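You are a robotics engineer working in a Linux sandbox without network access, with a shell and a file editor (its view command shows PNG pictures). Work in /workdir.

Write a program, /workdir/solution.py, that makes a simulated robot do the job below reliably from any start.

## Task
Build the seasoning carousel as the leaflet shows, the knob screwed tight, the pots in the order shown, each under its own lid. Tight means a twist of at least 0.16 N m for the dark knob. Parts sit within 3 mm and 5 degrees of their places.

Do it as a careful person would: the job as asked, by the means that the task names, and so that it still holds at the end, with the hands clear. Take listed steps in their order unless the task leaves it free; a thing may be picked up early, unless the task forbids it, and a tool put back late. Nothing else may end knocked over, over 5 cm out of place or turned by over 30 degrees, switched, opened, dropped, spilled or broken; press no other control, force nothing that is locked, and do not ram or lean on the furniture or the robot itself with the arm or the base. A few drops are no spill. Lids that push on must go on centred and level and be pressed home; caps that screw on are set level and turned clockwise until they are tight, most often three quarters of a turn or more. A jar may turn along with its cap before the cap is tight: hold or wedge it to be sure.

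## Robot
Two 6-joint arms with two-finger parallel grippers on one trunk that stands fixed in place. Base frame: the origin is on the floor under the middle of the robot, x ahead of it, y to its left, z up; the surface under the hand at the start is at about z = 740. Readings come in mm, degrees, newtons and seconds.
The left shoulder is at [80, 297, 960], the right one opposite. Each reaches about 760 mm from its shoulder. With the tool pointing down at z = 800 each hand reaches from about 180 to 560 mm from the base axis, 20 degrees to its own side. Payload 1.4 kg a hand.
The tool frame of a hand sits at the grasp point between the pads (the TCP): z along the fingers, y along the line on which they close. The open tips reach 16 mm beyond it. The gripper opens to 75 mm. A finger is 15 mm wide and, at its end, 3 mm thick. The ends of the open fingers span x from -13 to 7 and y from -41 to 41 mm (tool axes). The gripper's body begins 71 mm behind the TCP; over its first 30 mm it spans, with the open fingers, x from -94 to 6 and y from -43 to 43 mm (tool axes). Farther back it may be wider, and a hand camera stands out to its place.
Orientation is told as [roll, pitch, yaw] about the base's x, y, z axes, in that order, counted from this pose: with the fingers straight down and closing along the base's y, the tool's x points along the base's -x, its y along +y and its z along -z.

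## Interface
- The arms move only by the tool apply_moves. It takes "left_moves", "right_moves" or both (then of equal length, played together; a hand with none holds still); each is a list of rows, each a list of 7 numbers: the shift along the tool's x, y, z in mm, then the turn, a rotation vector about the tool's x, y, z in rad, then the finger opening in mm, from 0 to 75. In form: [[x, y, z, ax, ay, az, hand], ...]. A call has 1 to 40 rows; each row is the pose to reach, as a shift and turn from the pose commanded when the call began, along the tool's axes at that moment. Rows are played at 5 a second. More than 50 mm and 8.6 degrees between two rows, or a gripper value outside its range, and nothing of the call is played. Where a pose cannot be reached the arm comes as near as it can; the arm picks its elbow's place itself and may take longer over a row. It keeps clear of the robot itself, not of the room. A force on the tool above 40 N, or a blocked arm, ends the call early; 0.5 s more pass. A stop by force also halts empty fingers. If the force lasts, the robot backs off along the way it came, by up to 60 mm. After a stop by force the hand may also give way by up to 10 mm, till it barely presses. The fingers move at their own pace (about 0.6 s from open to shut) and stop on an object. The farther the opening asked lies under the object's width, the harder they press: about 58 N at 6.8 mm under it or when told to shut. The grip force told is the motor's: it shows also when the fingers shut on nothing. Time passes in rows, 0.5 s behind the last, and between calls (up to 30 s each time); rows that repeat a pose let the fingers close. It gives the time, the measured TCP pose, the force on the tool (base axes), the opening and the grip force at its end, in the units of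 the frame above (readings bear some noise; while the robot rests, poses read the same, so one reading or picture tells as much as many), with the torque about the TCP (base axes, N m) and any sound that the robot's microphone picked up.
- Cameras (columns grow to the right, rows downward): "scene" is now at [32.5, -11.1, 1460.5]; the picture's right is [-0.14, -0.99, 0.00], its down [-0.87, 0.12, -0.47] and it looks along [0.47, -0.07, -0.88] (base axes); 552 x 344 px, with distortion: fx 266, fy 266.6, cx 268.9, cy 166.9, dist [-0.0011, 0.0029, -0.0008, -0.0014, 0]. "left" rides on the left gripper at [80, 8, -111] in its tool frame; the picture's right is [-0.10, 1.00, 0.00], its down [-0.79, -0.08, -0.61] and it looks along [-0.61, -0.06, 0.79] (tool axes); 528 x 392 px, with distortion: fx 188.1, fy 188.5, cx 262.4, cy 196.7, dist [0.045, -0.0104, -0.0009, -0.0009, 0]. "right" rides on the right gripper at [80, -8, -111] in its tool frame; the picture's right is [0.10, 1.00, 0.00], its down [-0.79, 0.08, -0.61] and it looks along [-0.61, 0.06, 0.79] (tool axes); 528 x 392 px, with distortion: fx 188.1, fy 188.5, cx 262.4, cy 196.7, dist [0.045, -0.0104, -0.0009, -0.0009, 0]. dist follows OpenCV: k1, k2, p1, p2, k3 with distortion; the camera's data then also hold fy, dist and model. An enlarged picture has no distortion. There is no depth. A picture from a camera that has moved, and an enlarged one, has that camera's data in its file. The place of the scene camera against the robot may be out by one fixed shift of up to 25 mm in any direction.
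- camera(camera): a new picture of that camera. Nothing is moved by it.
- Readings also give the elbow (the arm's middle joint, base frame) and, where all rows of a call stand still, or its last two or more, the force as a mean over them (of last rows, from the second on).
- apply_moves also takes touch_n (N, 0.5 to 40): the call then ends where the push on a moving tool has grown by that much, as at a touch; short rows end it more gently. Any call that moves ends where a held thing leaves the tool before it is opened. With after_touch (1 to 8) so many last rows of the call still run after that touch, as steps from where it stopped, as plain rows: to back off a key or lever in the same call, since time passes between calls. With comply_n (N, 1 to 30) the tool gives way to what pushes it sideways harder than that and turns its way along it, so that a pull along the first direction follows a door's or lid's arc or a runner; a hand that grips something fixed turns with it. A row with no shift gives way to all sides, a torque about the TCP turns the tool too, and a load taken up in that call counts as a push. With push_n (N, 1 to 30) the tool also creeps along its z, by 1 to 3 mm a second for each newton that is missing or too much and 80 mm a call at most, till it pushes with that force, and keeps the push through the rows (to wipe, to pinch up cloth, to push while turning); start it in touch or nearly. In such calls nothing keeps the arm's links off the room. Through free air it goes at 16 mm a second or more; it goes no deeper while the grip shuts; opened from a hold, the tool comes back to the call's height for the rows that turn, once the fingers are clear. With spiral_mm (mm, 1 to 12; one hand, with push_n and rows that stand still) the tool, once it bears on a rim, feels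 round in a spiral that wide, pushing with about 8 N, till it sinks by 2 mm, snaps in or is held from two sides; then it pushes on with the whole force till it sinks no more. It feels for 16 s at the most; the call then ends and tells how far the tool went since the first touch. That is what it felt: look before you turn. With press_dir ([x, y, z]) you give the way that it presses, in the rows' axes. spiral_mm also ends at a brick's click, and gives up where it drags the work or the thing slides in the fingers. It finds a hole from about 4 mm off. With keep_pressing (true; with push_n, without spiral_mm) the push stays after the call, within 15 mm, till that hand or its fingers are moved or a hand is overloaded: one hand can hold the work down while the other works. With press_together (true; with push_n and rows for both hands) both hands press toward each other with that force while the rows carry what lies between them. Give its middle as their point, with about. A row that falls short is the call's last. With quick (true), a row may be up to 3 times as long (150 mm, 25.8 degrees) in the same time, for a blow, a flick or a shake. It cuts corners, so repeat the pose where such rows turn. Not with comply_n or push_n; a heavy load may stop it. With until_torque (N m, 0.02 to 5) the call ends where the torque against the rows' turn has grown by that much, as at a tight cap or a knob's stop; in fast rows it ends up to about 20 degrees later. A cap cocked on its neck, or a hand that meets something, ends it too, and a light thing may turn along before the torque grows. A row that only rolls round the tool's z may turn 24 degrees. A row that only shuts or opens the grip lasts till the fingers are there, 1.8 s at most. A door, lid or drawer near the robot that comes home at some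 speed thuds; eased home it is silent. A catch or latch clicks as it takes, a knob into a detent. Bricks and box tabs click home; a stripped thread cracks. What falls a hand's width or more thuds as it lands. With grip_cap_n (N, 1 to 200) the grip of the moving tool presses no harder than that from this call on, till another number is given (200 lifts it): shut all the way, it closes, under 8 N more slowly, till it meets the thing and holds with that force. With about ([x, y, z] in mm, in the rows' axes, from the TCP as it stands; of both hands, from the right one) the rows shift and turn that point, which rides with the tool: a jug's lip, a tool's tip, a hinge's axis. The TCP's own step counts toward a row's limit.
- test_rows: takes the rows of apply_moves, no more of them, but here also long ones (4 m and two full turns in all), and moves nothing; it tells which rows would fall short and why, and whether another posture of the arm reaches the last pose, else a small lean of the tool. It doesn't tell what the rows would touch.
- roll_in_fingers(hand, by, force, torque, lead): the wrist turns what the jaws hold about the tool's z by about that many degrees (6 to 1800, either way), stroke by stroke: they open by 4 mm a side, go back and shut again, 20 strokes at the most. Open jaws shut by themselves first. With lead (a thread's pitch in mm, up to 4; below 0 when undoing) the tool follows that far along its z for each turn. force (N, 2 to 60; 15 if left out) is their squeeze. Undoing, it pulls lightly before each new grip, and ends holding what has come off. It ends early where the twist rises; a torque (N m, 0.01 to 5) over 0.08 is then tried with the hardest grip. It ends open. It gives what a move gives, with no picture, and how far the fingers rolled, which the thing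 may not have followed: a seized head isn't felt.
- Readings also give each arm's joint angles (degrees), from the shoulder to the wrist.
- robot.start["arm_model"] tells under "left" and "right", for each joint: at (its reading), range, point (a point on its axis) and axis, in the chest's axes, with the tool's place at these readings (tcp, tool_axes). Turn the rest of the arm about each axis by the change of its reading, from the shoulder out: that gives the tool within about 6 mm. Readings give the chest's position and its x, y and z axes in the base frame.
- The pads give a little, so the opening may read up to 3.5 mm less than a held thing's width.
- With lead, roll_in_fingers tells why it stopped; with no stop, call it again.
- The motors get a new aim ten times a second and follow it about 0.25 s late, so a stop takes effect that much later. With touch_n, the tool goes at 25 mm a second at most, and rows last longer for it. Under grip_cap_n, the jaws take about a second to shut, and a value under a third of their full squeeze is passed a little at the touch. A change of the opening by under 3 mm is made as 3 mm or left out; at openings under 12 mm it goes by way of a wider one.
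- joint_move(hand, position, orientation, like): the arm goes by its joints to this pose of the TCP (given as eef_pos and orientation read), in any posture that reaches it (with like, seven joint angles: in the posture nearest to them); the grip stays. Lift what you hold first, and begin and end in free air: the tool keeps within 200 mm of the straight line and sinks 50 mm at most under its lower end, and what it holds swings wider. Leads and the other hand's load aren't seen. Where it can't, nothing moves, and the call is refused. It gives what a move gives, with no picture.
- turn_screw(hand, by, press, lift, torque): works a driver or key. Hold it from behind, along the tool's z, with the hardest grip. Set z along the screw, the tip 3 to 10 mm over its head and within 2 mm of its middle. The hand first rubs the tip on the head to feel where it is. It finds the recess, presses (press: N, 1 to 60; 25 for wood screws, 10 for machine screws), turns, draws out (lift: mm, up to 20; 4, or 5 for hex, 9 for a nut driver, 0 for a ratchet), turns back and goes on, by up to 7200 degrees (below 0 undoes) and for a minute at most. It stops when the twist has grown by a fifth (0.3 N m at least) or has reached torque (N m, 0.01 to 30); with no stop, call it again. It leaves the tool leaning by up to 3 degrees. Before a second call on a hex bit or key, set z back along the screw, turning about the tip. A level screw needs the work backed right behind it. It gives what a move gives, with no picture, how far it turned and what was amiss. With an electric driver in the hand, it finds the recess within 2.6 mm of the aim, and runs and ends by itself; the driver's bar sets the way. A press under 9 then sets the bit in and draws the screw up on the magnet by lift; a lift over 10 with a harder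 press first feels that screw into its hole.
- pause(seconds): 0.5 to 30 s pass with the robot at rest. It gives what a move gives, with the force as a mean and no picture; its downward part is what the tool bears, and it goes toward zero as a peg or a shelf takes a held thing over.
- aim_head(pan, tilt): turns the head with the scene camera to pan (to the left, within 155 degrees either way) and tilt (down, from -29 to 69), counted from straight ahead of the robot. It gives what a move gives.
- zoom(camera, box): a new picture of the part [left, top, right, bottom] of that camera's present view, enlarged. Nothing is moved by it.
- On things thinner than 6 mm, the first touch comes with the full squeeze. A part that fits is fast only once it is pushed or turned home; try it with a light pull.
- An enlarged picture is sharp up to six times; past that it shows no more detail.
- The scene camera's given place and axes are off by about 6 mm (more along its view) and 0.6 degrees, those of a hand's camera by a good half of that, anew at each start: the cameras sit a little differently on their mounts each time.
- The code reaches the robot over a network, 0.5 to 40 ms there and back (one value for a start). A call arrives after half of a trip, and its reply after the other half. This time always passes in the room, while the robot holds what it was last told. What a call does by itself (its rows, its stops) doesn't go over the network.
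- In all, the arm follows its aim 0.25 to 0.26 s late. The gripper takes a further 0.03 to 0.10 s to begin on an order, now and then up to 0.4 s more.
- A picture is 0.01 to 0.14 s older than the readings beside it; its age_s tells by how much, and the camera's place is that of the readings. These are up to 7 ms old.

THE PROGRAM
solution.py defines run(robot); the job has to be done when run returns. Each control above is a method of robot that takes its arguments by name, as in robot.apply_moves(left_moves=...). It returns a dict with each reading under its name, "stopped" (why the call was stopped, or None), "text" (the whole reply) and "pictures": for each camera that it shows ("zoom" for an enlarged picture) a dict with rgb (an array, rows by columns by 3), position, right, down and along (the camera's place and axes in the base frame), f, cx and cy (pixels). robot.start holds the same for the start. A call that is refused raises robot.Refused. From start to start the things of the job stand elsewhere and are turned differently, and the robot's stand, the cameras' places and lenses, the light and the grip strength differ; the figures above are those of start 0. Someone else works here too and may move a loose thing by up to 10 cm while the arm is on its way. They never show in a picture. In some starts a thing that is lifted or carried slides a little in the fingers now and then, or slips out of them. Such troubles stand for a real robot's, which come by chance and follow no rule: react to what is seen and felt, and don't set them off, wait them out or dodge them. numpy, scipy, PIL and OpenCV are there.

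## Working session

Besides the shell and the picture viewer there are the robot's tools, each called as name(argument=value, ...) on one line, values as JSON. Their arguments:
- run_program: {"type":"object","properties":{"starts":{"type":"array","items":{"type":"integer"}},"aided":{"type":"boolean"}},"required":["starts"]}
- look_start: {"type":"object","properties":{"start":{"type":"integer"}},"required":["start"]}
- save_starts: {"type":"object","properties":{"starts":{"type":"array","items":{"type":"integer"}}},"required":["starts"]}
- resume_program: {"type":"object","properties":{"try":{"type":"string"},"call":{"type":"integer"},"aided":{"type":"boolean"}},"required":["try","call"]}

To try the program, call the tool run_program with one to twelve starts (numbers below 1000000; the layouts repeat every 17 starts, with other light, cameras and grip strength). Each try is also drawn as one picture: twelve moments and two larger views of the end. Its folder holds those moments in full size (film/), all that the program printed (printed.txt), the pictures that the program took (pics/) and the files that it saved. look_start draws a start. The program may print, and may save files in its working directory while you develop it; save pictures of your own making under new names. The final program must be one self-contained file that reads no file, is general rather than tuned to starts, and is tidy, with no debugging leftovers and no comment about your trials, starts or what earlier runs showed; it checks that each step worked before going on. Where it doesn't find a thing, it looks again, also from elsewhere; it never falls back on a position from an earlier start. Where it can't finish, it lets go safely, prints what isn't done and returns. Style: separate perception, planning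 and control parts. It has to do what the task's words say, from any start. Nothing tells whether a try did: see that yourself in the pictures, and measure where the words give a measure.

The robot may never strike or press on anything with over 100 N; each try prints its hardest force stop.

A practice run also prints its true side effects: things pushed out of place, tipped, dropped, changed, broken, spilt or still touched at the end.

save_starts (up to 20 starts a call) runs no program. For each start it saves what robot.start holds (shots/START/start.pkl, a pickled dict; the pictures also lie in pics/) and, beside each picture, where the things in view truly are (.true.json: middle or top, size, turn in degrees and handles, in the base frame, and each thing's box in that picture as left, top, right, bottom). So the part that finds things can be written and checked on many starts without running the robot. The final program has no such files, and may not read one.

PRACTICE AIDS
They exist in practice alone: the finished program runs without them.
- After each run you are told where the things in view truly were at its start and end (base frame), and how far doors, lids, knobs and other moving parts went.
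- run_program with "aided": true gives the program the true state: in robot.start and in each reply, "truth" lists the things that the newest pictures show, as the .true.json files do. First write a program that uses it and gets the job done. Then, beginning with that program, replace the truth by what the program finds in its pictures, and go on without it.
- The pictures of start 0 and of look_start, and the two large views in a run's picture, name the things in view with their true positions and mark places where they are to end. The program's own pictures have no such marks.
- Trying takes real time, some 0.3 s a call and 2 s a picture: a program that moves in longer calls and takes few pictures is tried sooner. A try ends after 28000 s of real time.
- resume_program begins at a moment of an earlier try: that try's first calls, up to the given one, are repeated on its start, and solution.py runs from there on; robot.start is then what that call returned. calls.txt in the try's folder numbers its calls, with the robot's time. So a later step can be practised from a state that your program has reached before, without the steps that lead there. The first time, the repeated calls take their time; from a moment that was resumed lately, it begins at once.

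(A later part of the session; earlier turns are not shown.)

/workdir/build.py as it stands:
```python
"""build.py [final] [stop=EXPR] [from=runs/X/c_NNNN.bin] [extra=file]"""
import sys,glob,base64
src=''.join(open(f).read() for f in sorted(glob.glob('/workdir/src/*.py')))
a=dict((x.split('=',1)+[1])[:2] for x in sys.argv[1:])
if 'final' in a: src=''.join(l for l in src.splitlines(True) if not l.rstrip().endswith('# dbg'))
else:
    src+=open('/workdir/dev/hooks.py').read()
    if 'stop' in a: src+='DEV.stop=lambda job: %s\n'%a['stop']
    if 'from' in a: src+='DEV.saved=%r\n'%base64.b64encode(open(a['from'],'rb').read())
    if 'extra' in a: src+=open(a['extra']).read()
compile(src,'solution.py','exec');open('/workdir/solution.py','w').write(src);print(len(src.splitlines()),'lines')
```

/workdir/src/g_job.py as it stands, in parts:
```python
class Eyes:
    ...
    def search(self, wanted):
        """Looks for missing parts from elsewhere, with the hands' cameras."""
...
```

View /workdir/pics/a.png

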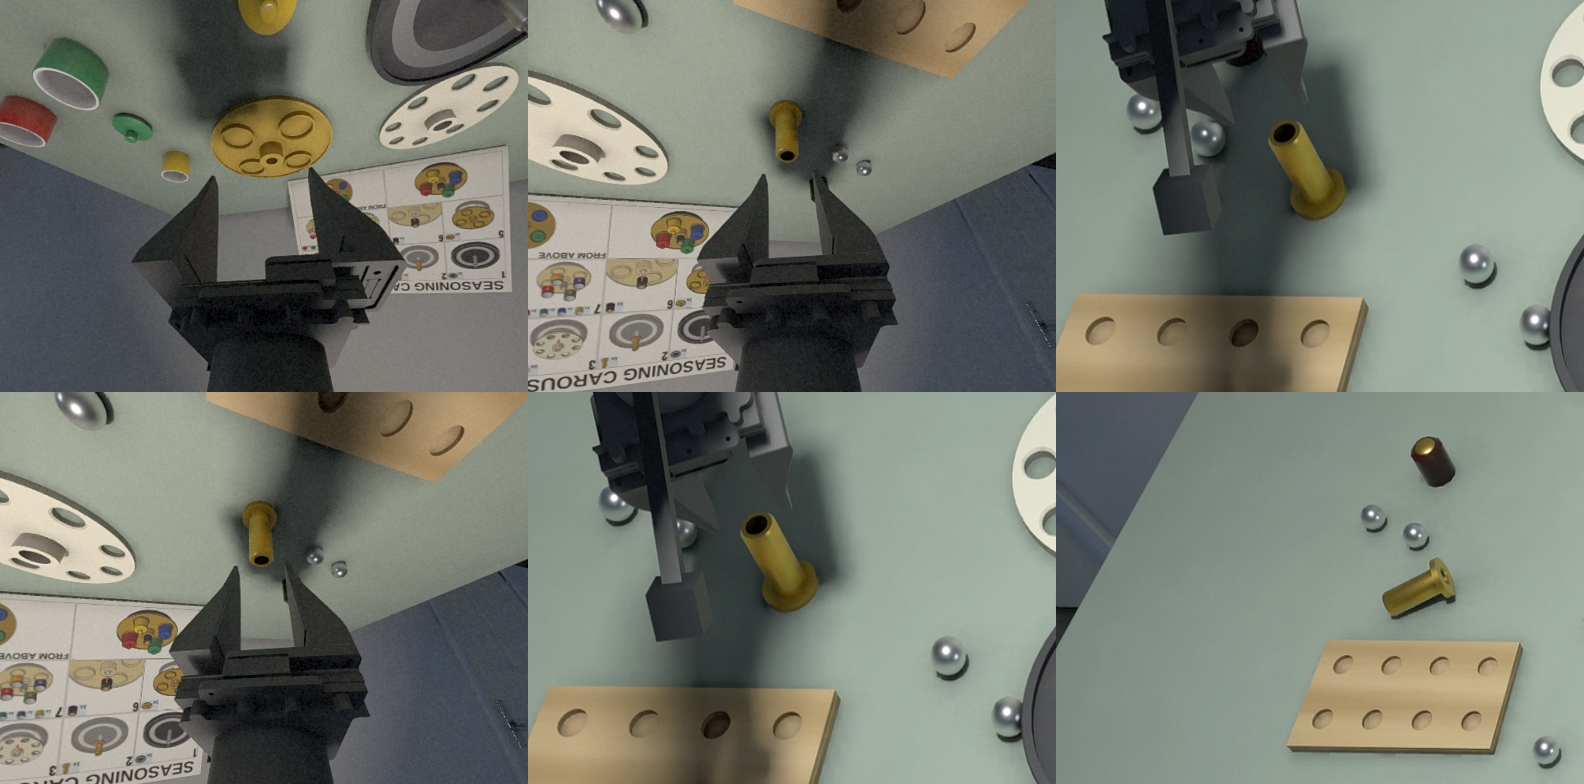

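View /workdir/runs/040_start132/film.png

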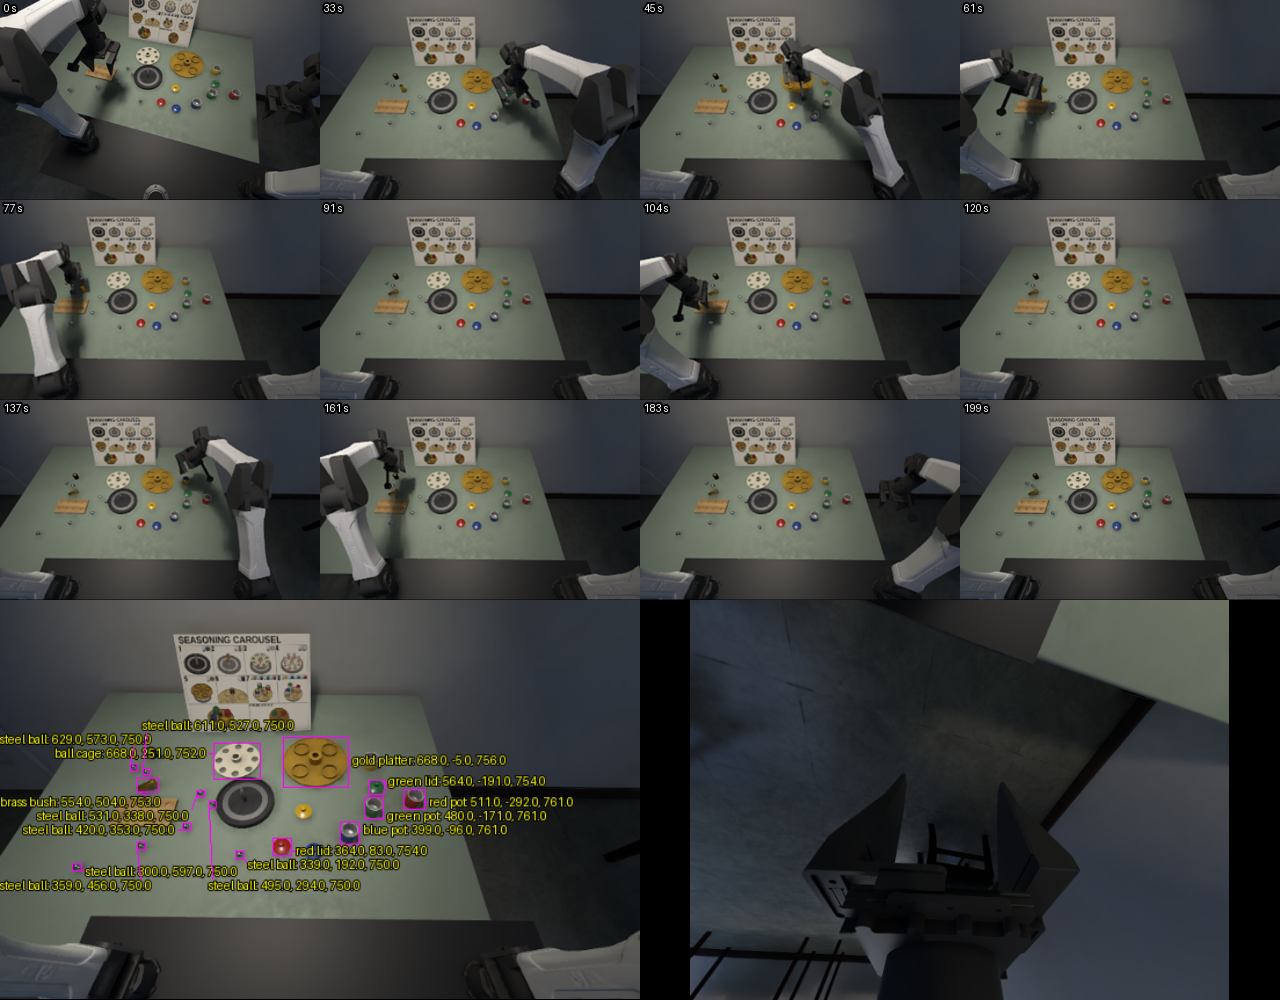

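```bash
cd /workdir; cp solution.py /tmp/sol040.py; grep -H "stopped" runs/0[1-3]*/log.txt | grep -v 'TROUBLE' | cut -c1-190 | head -40; cat > solution.py <<'E'
def run(robot):
    print(robot.start["text"][:900])
E
```

```text
runs/014_start17/log.txt:   4    5.1 dict_keys(['stopped', 'text', 'left hand would fall short', 'pictures'])
runs/015_start18/log.txt:  65  101.3 stopped stopped in row 6 (left hand): the held thing left the tool; the commanded pose is now the measured one time_s: 101.3
runs/015_start18/log.txt:    raise Trouble(f"the {self.hand} arm was stopped ({stopped})")
runs/015_start18/log.txt:<run_path>.Trouble: the left arm was stopped (stopped in row 6 (left hand): the held thing left the tool; the commanded pose is now the measured one)
runs/019_start17/log.txt:head pan, tilt: [0.1, 55.1] ['stopped', 'text', 'time_s', 'left_eef_pos', 'left_orientation', 'left_force', 'left_torque', 'left_grip_width', 'left_finger_force', 'l
runs/020_start34/log.txt: 655 1019.2 stopped stopped in row 23 (right hand): the arm was blocked; the commanded pose is now the measured one time_s: 1019.2
runs/020_start34/log.txt: 711 1090.3 stopped stopped in row 10 (right hand): the arm was blocked; the commanded pose is now the measured one time_s: 1090.3
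runs/020_start35/log.txt: 503  825.9 stopped stopped in row 16 (left hand): the held thing left the tool; the commanded pose is now the measured one time_s: 825.9
runs/023_start41/log.txt: 495  826.4 stopped stopped in row 15 (right hand): the held thing left the tool; the commanded pose is now the measured one time_s: 826.4
runs/023_start41/log.txt: 520  877.6 stopped stopped in row 20 (right hand): the held thing left the tool; the commanded pose is now the measured one time_s: 877.6
runs/023_start41/log.txt: 558  962.9 stopped stopped in row 20 (right hand): the held thing left the tool; the commanded pose is now the measured one time_s: 962.9
runs/023_start41/log.txt: 595 1046.5 stopped stopped in row 16 (right hand): the held thing left the tool; the commanded pose is now the measured one time_s: 1046.5
runs/023_start43/log.txt: 549  864.2 stopped stopped in row 18 (left hand): the held thing left the tool; the commanded pose is now the measured one time_s: 864.2
runs/024_start41/log.txt: 499  831.2 long36 ang 9.5 twist -0.070 T [-0.01, 0.09, -0.07] F [0.1, 0.2, -0.7] lead [ 0.01 -0.    0.01 -0.01 -0.02 -0.01] off [ 1.13 -0.79  0.17] 28.9 35.2 stoppe
runs/024_start41/log.txt: 548  898.0 long36 ang 0.0 twist -0.211 T [0.04, -0.06, -0.2] F [-7.7, -1.2, -3.0] lead [ 0.03 -0.01 -0.01  0.02  0.02  0.03] off [ 0.62  0.18 -0.18] 29.1 34.3 stopp
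runs/024_start41/log.txt: 554  904.0 long hard ang 1.5 twist -0.096 T [-0.01, 0.05, -0.09] F [-2.0, -0.5, -1.0] lead [-0.01  0.01  0.   -0.   -0.02 -0.04] off [ 0.91 -1.23 -0.18] 28.7 52.8 s
runs/024_start41/log.txt: 560  910.0 long hard ang 1.6 twist -0.063 T [0.0, -0.05, -0.06] F [-1.4, -0.2, -1.0] lead [ 0.01  0.03 -0.04  0.02  0.03 -0.  ] off [ 1.16 -0.74 -0.32] 28.7 53.5 st
runs/033_start75/log.txt:  99  168.0 stopped stopped in row 14 (left hand): the arm was blocked (hand on something outside); the commanded pose is now the measured one time_s: 168.0
runs/034_start92/log.txt: 651 1006.5 stopped stopped in row 6 (right hand): the force on the tool passed its limit at 40 N (the readings are from after the stop); the commanded pose is now t
runs/039_start100/log.txt: 292  424.0 stopped None time_s: 424.0
```

resume_program(try="040_start132", call=46)

```text
start 132: the program ran to its end; ended at 83 s after 0 calls; force stops 0; side effects: none; picture: runs/041_start132/film.png
truly, at the start (base frame, mm): brass bush middle [580.0, 450.0, 766.0], turned 106.0 degrees; ball cage middle [668.0, 251.0, 752.0], turned -86.0 degrees; steel ball middle [531.0, 338.0, 750.0], turned 36.0 degrees; steel ball middle [339.0, 192.0, 750.0], turned 109.0 degrees; steel ball middle [300.0, 597.0, 750.0], turned -14.0 degrees; steel ball middle [420.0, 353.0, 750.0], turned -39.0 degrees; steel ball middle [495.0, 294.0, 750.0], turned -158.0 degrees; steel ball middle [359.0, 456.0, 750.0], turned 37.0 degrees; gold platter middle [668.0, -5.0, 756.0], turned 89.0 degrees; red pot middle [511.0, -292.0, 761.0], turned 140.0 degrees; red lid middle [364.0, 83.0, 754.0], turned -40.0 degrees; green pot middle [480.0, -171.0, 761.0], turned -105.0 degrees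; green lid middle [564.0, -191.0, 754.0], turned -156.0 degrees; blue pot middle [399.0, -96.0, 761.0], turned 76.0 degrees; blue lid middle [350.0, -2.0, 754.0], turned 160.0 degrees; yellow pot middle [652.0, -183.0, 761.0], turned -9.0 degrees
truly, at the end (base frame, mm): brass bush middle [554.0, 504.0, 753.0], turned 7.0 degrees; ball cage middle [668.0, 251.0, 752.0], turned -86.0 degrees; steel ball middle [629.0, 573.0, 750.0], turned 31.0 degrees; steel ball middle [531.0, 338.0, 750.0], turned 36.0 degrees; steel ball middle [339.0, 192.0, 750.0], turned 109.0 degrees; steel ball middle [300.0, 597.0, 750.0], turned -14.0 degrees; steel ball middle [420.0, 353.0, 750.0], turned -39.0 degrees; steel ball middle [495.0, 294.0, 750.0], turned -158.0 degrees; steel ball middle [359.0, 456.0, 750.0], turned 37.0 degrees; gold platter middle [668.0, -5.0, 756.0], turned 89.0 degrees; red pot middle [511.0, -292.0, 761.0], turned 140.0 degrees; red lid middle [364.0, 83.0, 754.0], turned -40.0 degrees; green pot middle [480.0, -171.0, 761.0], turned -105.0 degrees; green lid middle [564.0, -191.0, 754.0], turned -156.0 degrees; blue pot middle [399.0, -96.0, 761.0], turned 76.0 degrees; blue lid middle [350.0, -2.0, 754.0], turned 160.0 degrees
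time_s: 83.0
left_eef_pos: [563.0, 395.1, 879.9]
left_orientation: [1.7, -25.1, 11.3]
left_force: [-0.1, -1.0, -0.9]
left_torque: [0.01, 0.0, 0.03]
left_grip_width: 10.9
left_finger_force: 0.1
left_joint angles: [-10.1, 43.1, 0.0, 69.0, 42.9, 92.3, 1.1]
left_elbow: [256.8, 334.9, 1152.9]
right_eef_pos: [91.8, -528.9, 998.9]
right_orientation: [-1.5, -1.6, -81.1]
right_force: [-0.9, -0.2, 0.5]
right_torque: [-0.02, 0.01, 0.03]
right_grip_width: 75.0
right_finger_force: 0.1
right_joint angles: [-81.0, -0.7, 0.0, 100.8, 78.4, 91.6, 0.0]
right_elbow: [63.0, -315.9, 1224.1]
left joints allow a turn about the tool's z of: [120.0, -120.0]
chest position: [-0.1, 0.0, 959.8]
chest axes: [[1.0, 0.0, 0.0], [0.0, 1.0, 0.0], [0.0, 0.0, 1.0]]
head pan, tilt: [0.1, 55.1]
stopped in row 6 (left hand): the held thing left the tool; the commanded pose is now the measured one
```

```bash
cd /workdir; python build.py final; grep -v '^#' runs/015_start18/log.txt | grep -n -B8 'left the tool' | head -24 | cut -c1-200; grep -H ' slip ' runs/03[5-9]*/log.txt | cut -c1-170 | head -40
```

```text
2281 lines
54-     58   92.4 follow left 4 miss [ 0.01 -0.11 -0.05 -0.51  0.04  0.07] sides [-1.    0.75  0.48  1.   -1.   -1.  ] lead [-0.07  0.38  0.14 -0.01 -0.44 -0.26] F [-4.4, 0.4, 0.4]
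55-     59   93.5 follow left 3 miss [ 0.03 -0.59  1.04 -0.42  0.26  0.  ] sides [-1.    0.65  0.36 -1.   -0.95 -1.  ] lead [-0.04 -0.21  1.18 -0.99 -0.19 -0.25] F [-1.4, 0.1, 0.0]
56-  60   93.5 look 0.84 393 |  0.00 [ 0.76  0.28  0.27 -0.1   0.09  0.01] | cage 0.92 [ 0.03 -0.05 -0.   -0.   -0.   -0.11]
57-     61   95.0 follow left 4 miss [-0.07 -0.07  0.53 -0.59 -0.01  0.05] sides [-1.    0.06  1.   -1.   -0.53  1.  ] lead [-0.11 -0.32  0.93 -1.28 -0.24  0.41] F [-0.6, -0.1, 1.4]
58-     62   96.3 follow left 4 miss [ 0.11  0.1   0.42 -0.23  0.12 -0.13] sides [-1.   -0.01  1.   -1.   -0.54 -1.  ] lead [-0.   -0.22  1.07 -1.06 -0.12 -0.38] F [13.8, -2.6, -1.4]
59-     63   97.4 follow left 3 miss [-0.01 -0.1   0.42 -0.37  0.02 -0.26] sides [-0.92  0.09  1.   -1.   -1.   -1.  ] lead [-0.02 -0.32  1.22 -1.25 -0.45 -0.55] F [6.3, -1.3, -0.1]
60-  63   97.4 grasp off [-0.02 -0.35  0.81]
61-  64   99.0 width 30.7 55.8
62:  65  101.3 stopped stopped in row 6 (left hand): the held thing left the tool; the commanded pose is now the measured one time_s: 101.3
--
64-left_orientation: [1.2, -35.6, -20.6]
65-left_force: [-0.7, 0.9, -1.0]
66-left_torque: [0.06, -0.05, 0.01]
67-left_grip_width: 23.8
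68-left_finger_force: 0.2
69-left_joint angles: [19.8, 53.5, 0.0, 69.2, 21.7, 90.7, -0.7]
70-left_elbow: [278.8, 222.1, 1116.9]
71-right_ee
72:  66  102.1 TROUBLE the left arm was stopped (stopped in row 6 (left hand): the held thing left the tool; the commanded pose is now the measured one)
--
92-  File "solution.py", line 1510, in approach
93-    arm.travel(route(arm, goal, self.world.things))
94-    ~~~~~~~~~~^^^^^^^^^^^^^^^^^^^^^^^^^^^^^^^^^^^^^
95-  File "solution.py", line 1329, in travel
runs/038_start69/log.txt: 763 1116.0 slip 4 -> 38 of 51 [-1.94  0.65  2.09  2.2   9.63  0.05]
runs/038_start69/log.txt: 781 1140.4 slip 18 -> 24 of 43 [-1.29  0.27  1.42  1.79  7.33  0.02]
runs/038_start69/log.txt: 786 1145.8 slip 22 -> 32 of 42 [-0.74  0.11  0.82  1.87  7.67  0.02]
runs/038_start69/log.txt: 794 1157.1 slip 25 -> 25 of 39 [ 0.88 -0.1   0.13 -0.   -1.23 -0.01]
runs/039_start100/log.txt: 626  942.5 slip 69 -> 73 of 59 [-0.06  0.04  0.13 -0.41 -0.16  0.06]
runs/039_start100/log.txt: 656  975.7 slip 88 -> 101 of 86 [-0.13 -0.09 -0.01  0.09  0.38  0.01]
runs/039_start101/log.txt: 628  935.0 slip 23 -> 28 of 48 [ 0.06 -0.21 -0.91 -2.18 -3.95 -0.  ]
runs/039_start114/log.txt: 676 1028.7 slip 80 -> 77 of 73 [-0.13  0.05 -0.11  0.51  0.94  0.21]
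runs/039_start114/log.txt: 758 1128.0 slip 124 -> 124 of 100 [ 0.29 -0.03 -0.15  0.08 -0.7  -0.  ]
runs/039_start116/log.txt: 614  940.9 slip 91 -> 98 of 85 [-0.24  0.2   0.11  0.4   0.52  0.01]
runs/039_start126/log.txt: 772 1143.8 slip 114 -> 114 of 105 [-0.02 -0.09 -0.17  0.11  0.9  -0.01]
runs/039_start68/log.txt: 761 1113.1 slip 104 -> 107 of 83 [-0.06 -0.03 -0.12 -0.19  0.56 -0.03]
runs/039_start70/log.txt: 715 1079.5 slip 35 -> 15 of 43 [  6.42  -3.98  -0.84  -7.03 -11.92   0.  ]
runs/039_start71/log.txt: 609  931.0 slip 119 -> 119 of 92 [-0.05 -0.04  0.01 -0.32  0.11 -0.03]
runs/039_start72/log.txt: 634  947.2 slip 136 -> 135 of 94 [-0.01 -0.11 -0.   -0.33 -0.01 -0.  ]
runs/039_start72/log.txt: 664  986.6 slip 121 -> 138 of 113 [ 0.09 -0.16  0.01 -0.78 -0.04 -0.04]
runs/039_start73/log.txt: 681 1006.8 slip 78 -> 77 of 69 [-0.12  0.03 -0.01  0.    0.47  0.01]
runs/039_start74/log.txt: 652  993.9 slip 79 -> 80 of 94 [-0.01 -0.03 -0.07 -0.23  0.2  -0.  ]
runs/039_start74/log.txt: 707 1060.6 slip 82 -> 79 of 76 [-0.12  0.09 -0.07  0.2   0.38  0.  ]
runs/039_start74/log.txt: 731 1087.3 slip 119 -> 121 of 102 [ 0.25 -0.14 -0.21 -0.1  -0.51 -0.01]
runs/039_start86/log.txt: 604  974.0 slip 67 -> 66 of 74 [-0.86  0.14  0.73 -0.08  2.32  0.01]
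runs/039_start86/log.txt: 639 1025.7 slip 12 -> 14 of 31 [  3.66  -3.15   0.61 -10.59 -12.3   -0.01]
runs/039_start86/log.txt: 650 1037.4 slip 52 -> 53 of 39 [-0.74  0.83  0.14  0.46  0.79 -0.02]
```

```bash
cd /workdir; python - <<'E'
import re,glob,numpy as np
for f in sorted(glob.glob('runs/0[23]*/log.txt')):
    part=None;n=0;held=False;out=[]
    for l in open(f):
        if l.startswith('#'): continue
        m=re.search(r'MOVE (.*?) (left|right) cost',l)
        if m: part=m.group(1);held=False
        if ' width ' in l: held=True;n+=1;first=True
        if held and ' look ' in l and part:
            m=re.search(r'\| '+part+r' ([\d.]+) \[(.*?)\]',l)
            if m:
                v=np.array(m.group(2).split(),float)
                if np.linalg.norm(v[:3])>4.5: out.append('%d:%s %.0f'%(n,part,np.linalg.norm(v[:3])))
        if 'lower to' in l or 'release at' in l: held=False
    if n>10: print(f.split('/')[1],n,out)
E
```

```text
020_start34 17 []
020_start35 23 []
020_start37 28 ['19:green lid 8', '27:green lid 5', '28:green lid 5']
020_start38 29 ['18:green lid 5', '26:green lid 11', '27:green lid 9']
020_start39 28 ['23:red lid 8']
023_start40 22 ['7:ball 1 5']
023_start41 12 ['2:cage 8', '2:cage 8']
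023_start42 20 []
023_start43 21 ['14:green pot 8']
026_start44 21 []
026_start45 20 []
026_start46 20 []
026_start47 20 ['18:green lid 11']
026_start48 20 ['2:cage 5']
031_start50 20 []
031_start51 21 ['17:green lid 5']
031_start52 20 []
031_start53 21 []
031_start54 20 []
031_start75 11 ['2:cage 7']
034_start49 16 []
034_start55 21 ['18:green lid 6', '20:blue lid 5', '21:yellow lid 10']
034_start56 20 []
034_start57 21 ['20:blue lid 8']
034_start65 20 ['2:cage 6', '2:cage 5', '2:cage 5']
034_start92 22 ['2:cage 10', '3:cage 7', '14:knob 5']
035_start109 23 ['2:cage 6', '3:cage 5', '3:cage 5']
035_start63 21 []
035_start66 21 []
035_start67 20 []
035_start69 21 ['18:red lid 19', '18:red lid 19']
035_start82 20 ['17:green lid 7']
039_start100 21 []
039_start101 20 []
039_start114 21 []
039_start116 20 ['16:yellow pot 5']
039_start126 22 ['2:cage 6']
039_start68 20 []
039_start70 21 []
039_start71 20 []
039_start72 20 []
039_start73 21 []
039_start74 21 []
039_start86 20 []
```

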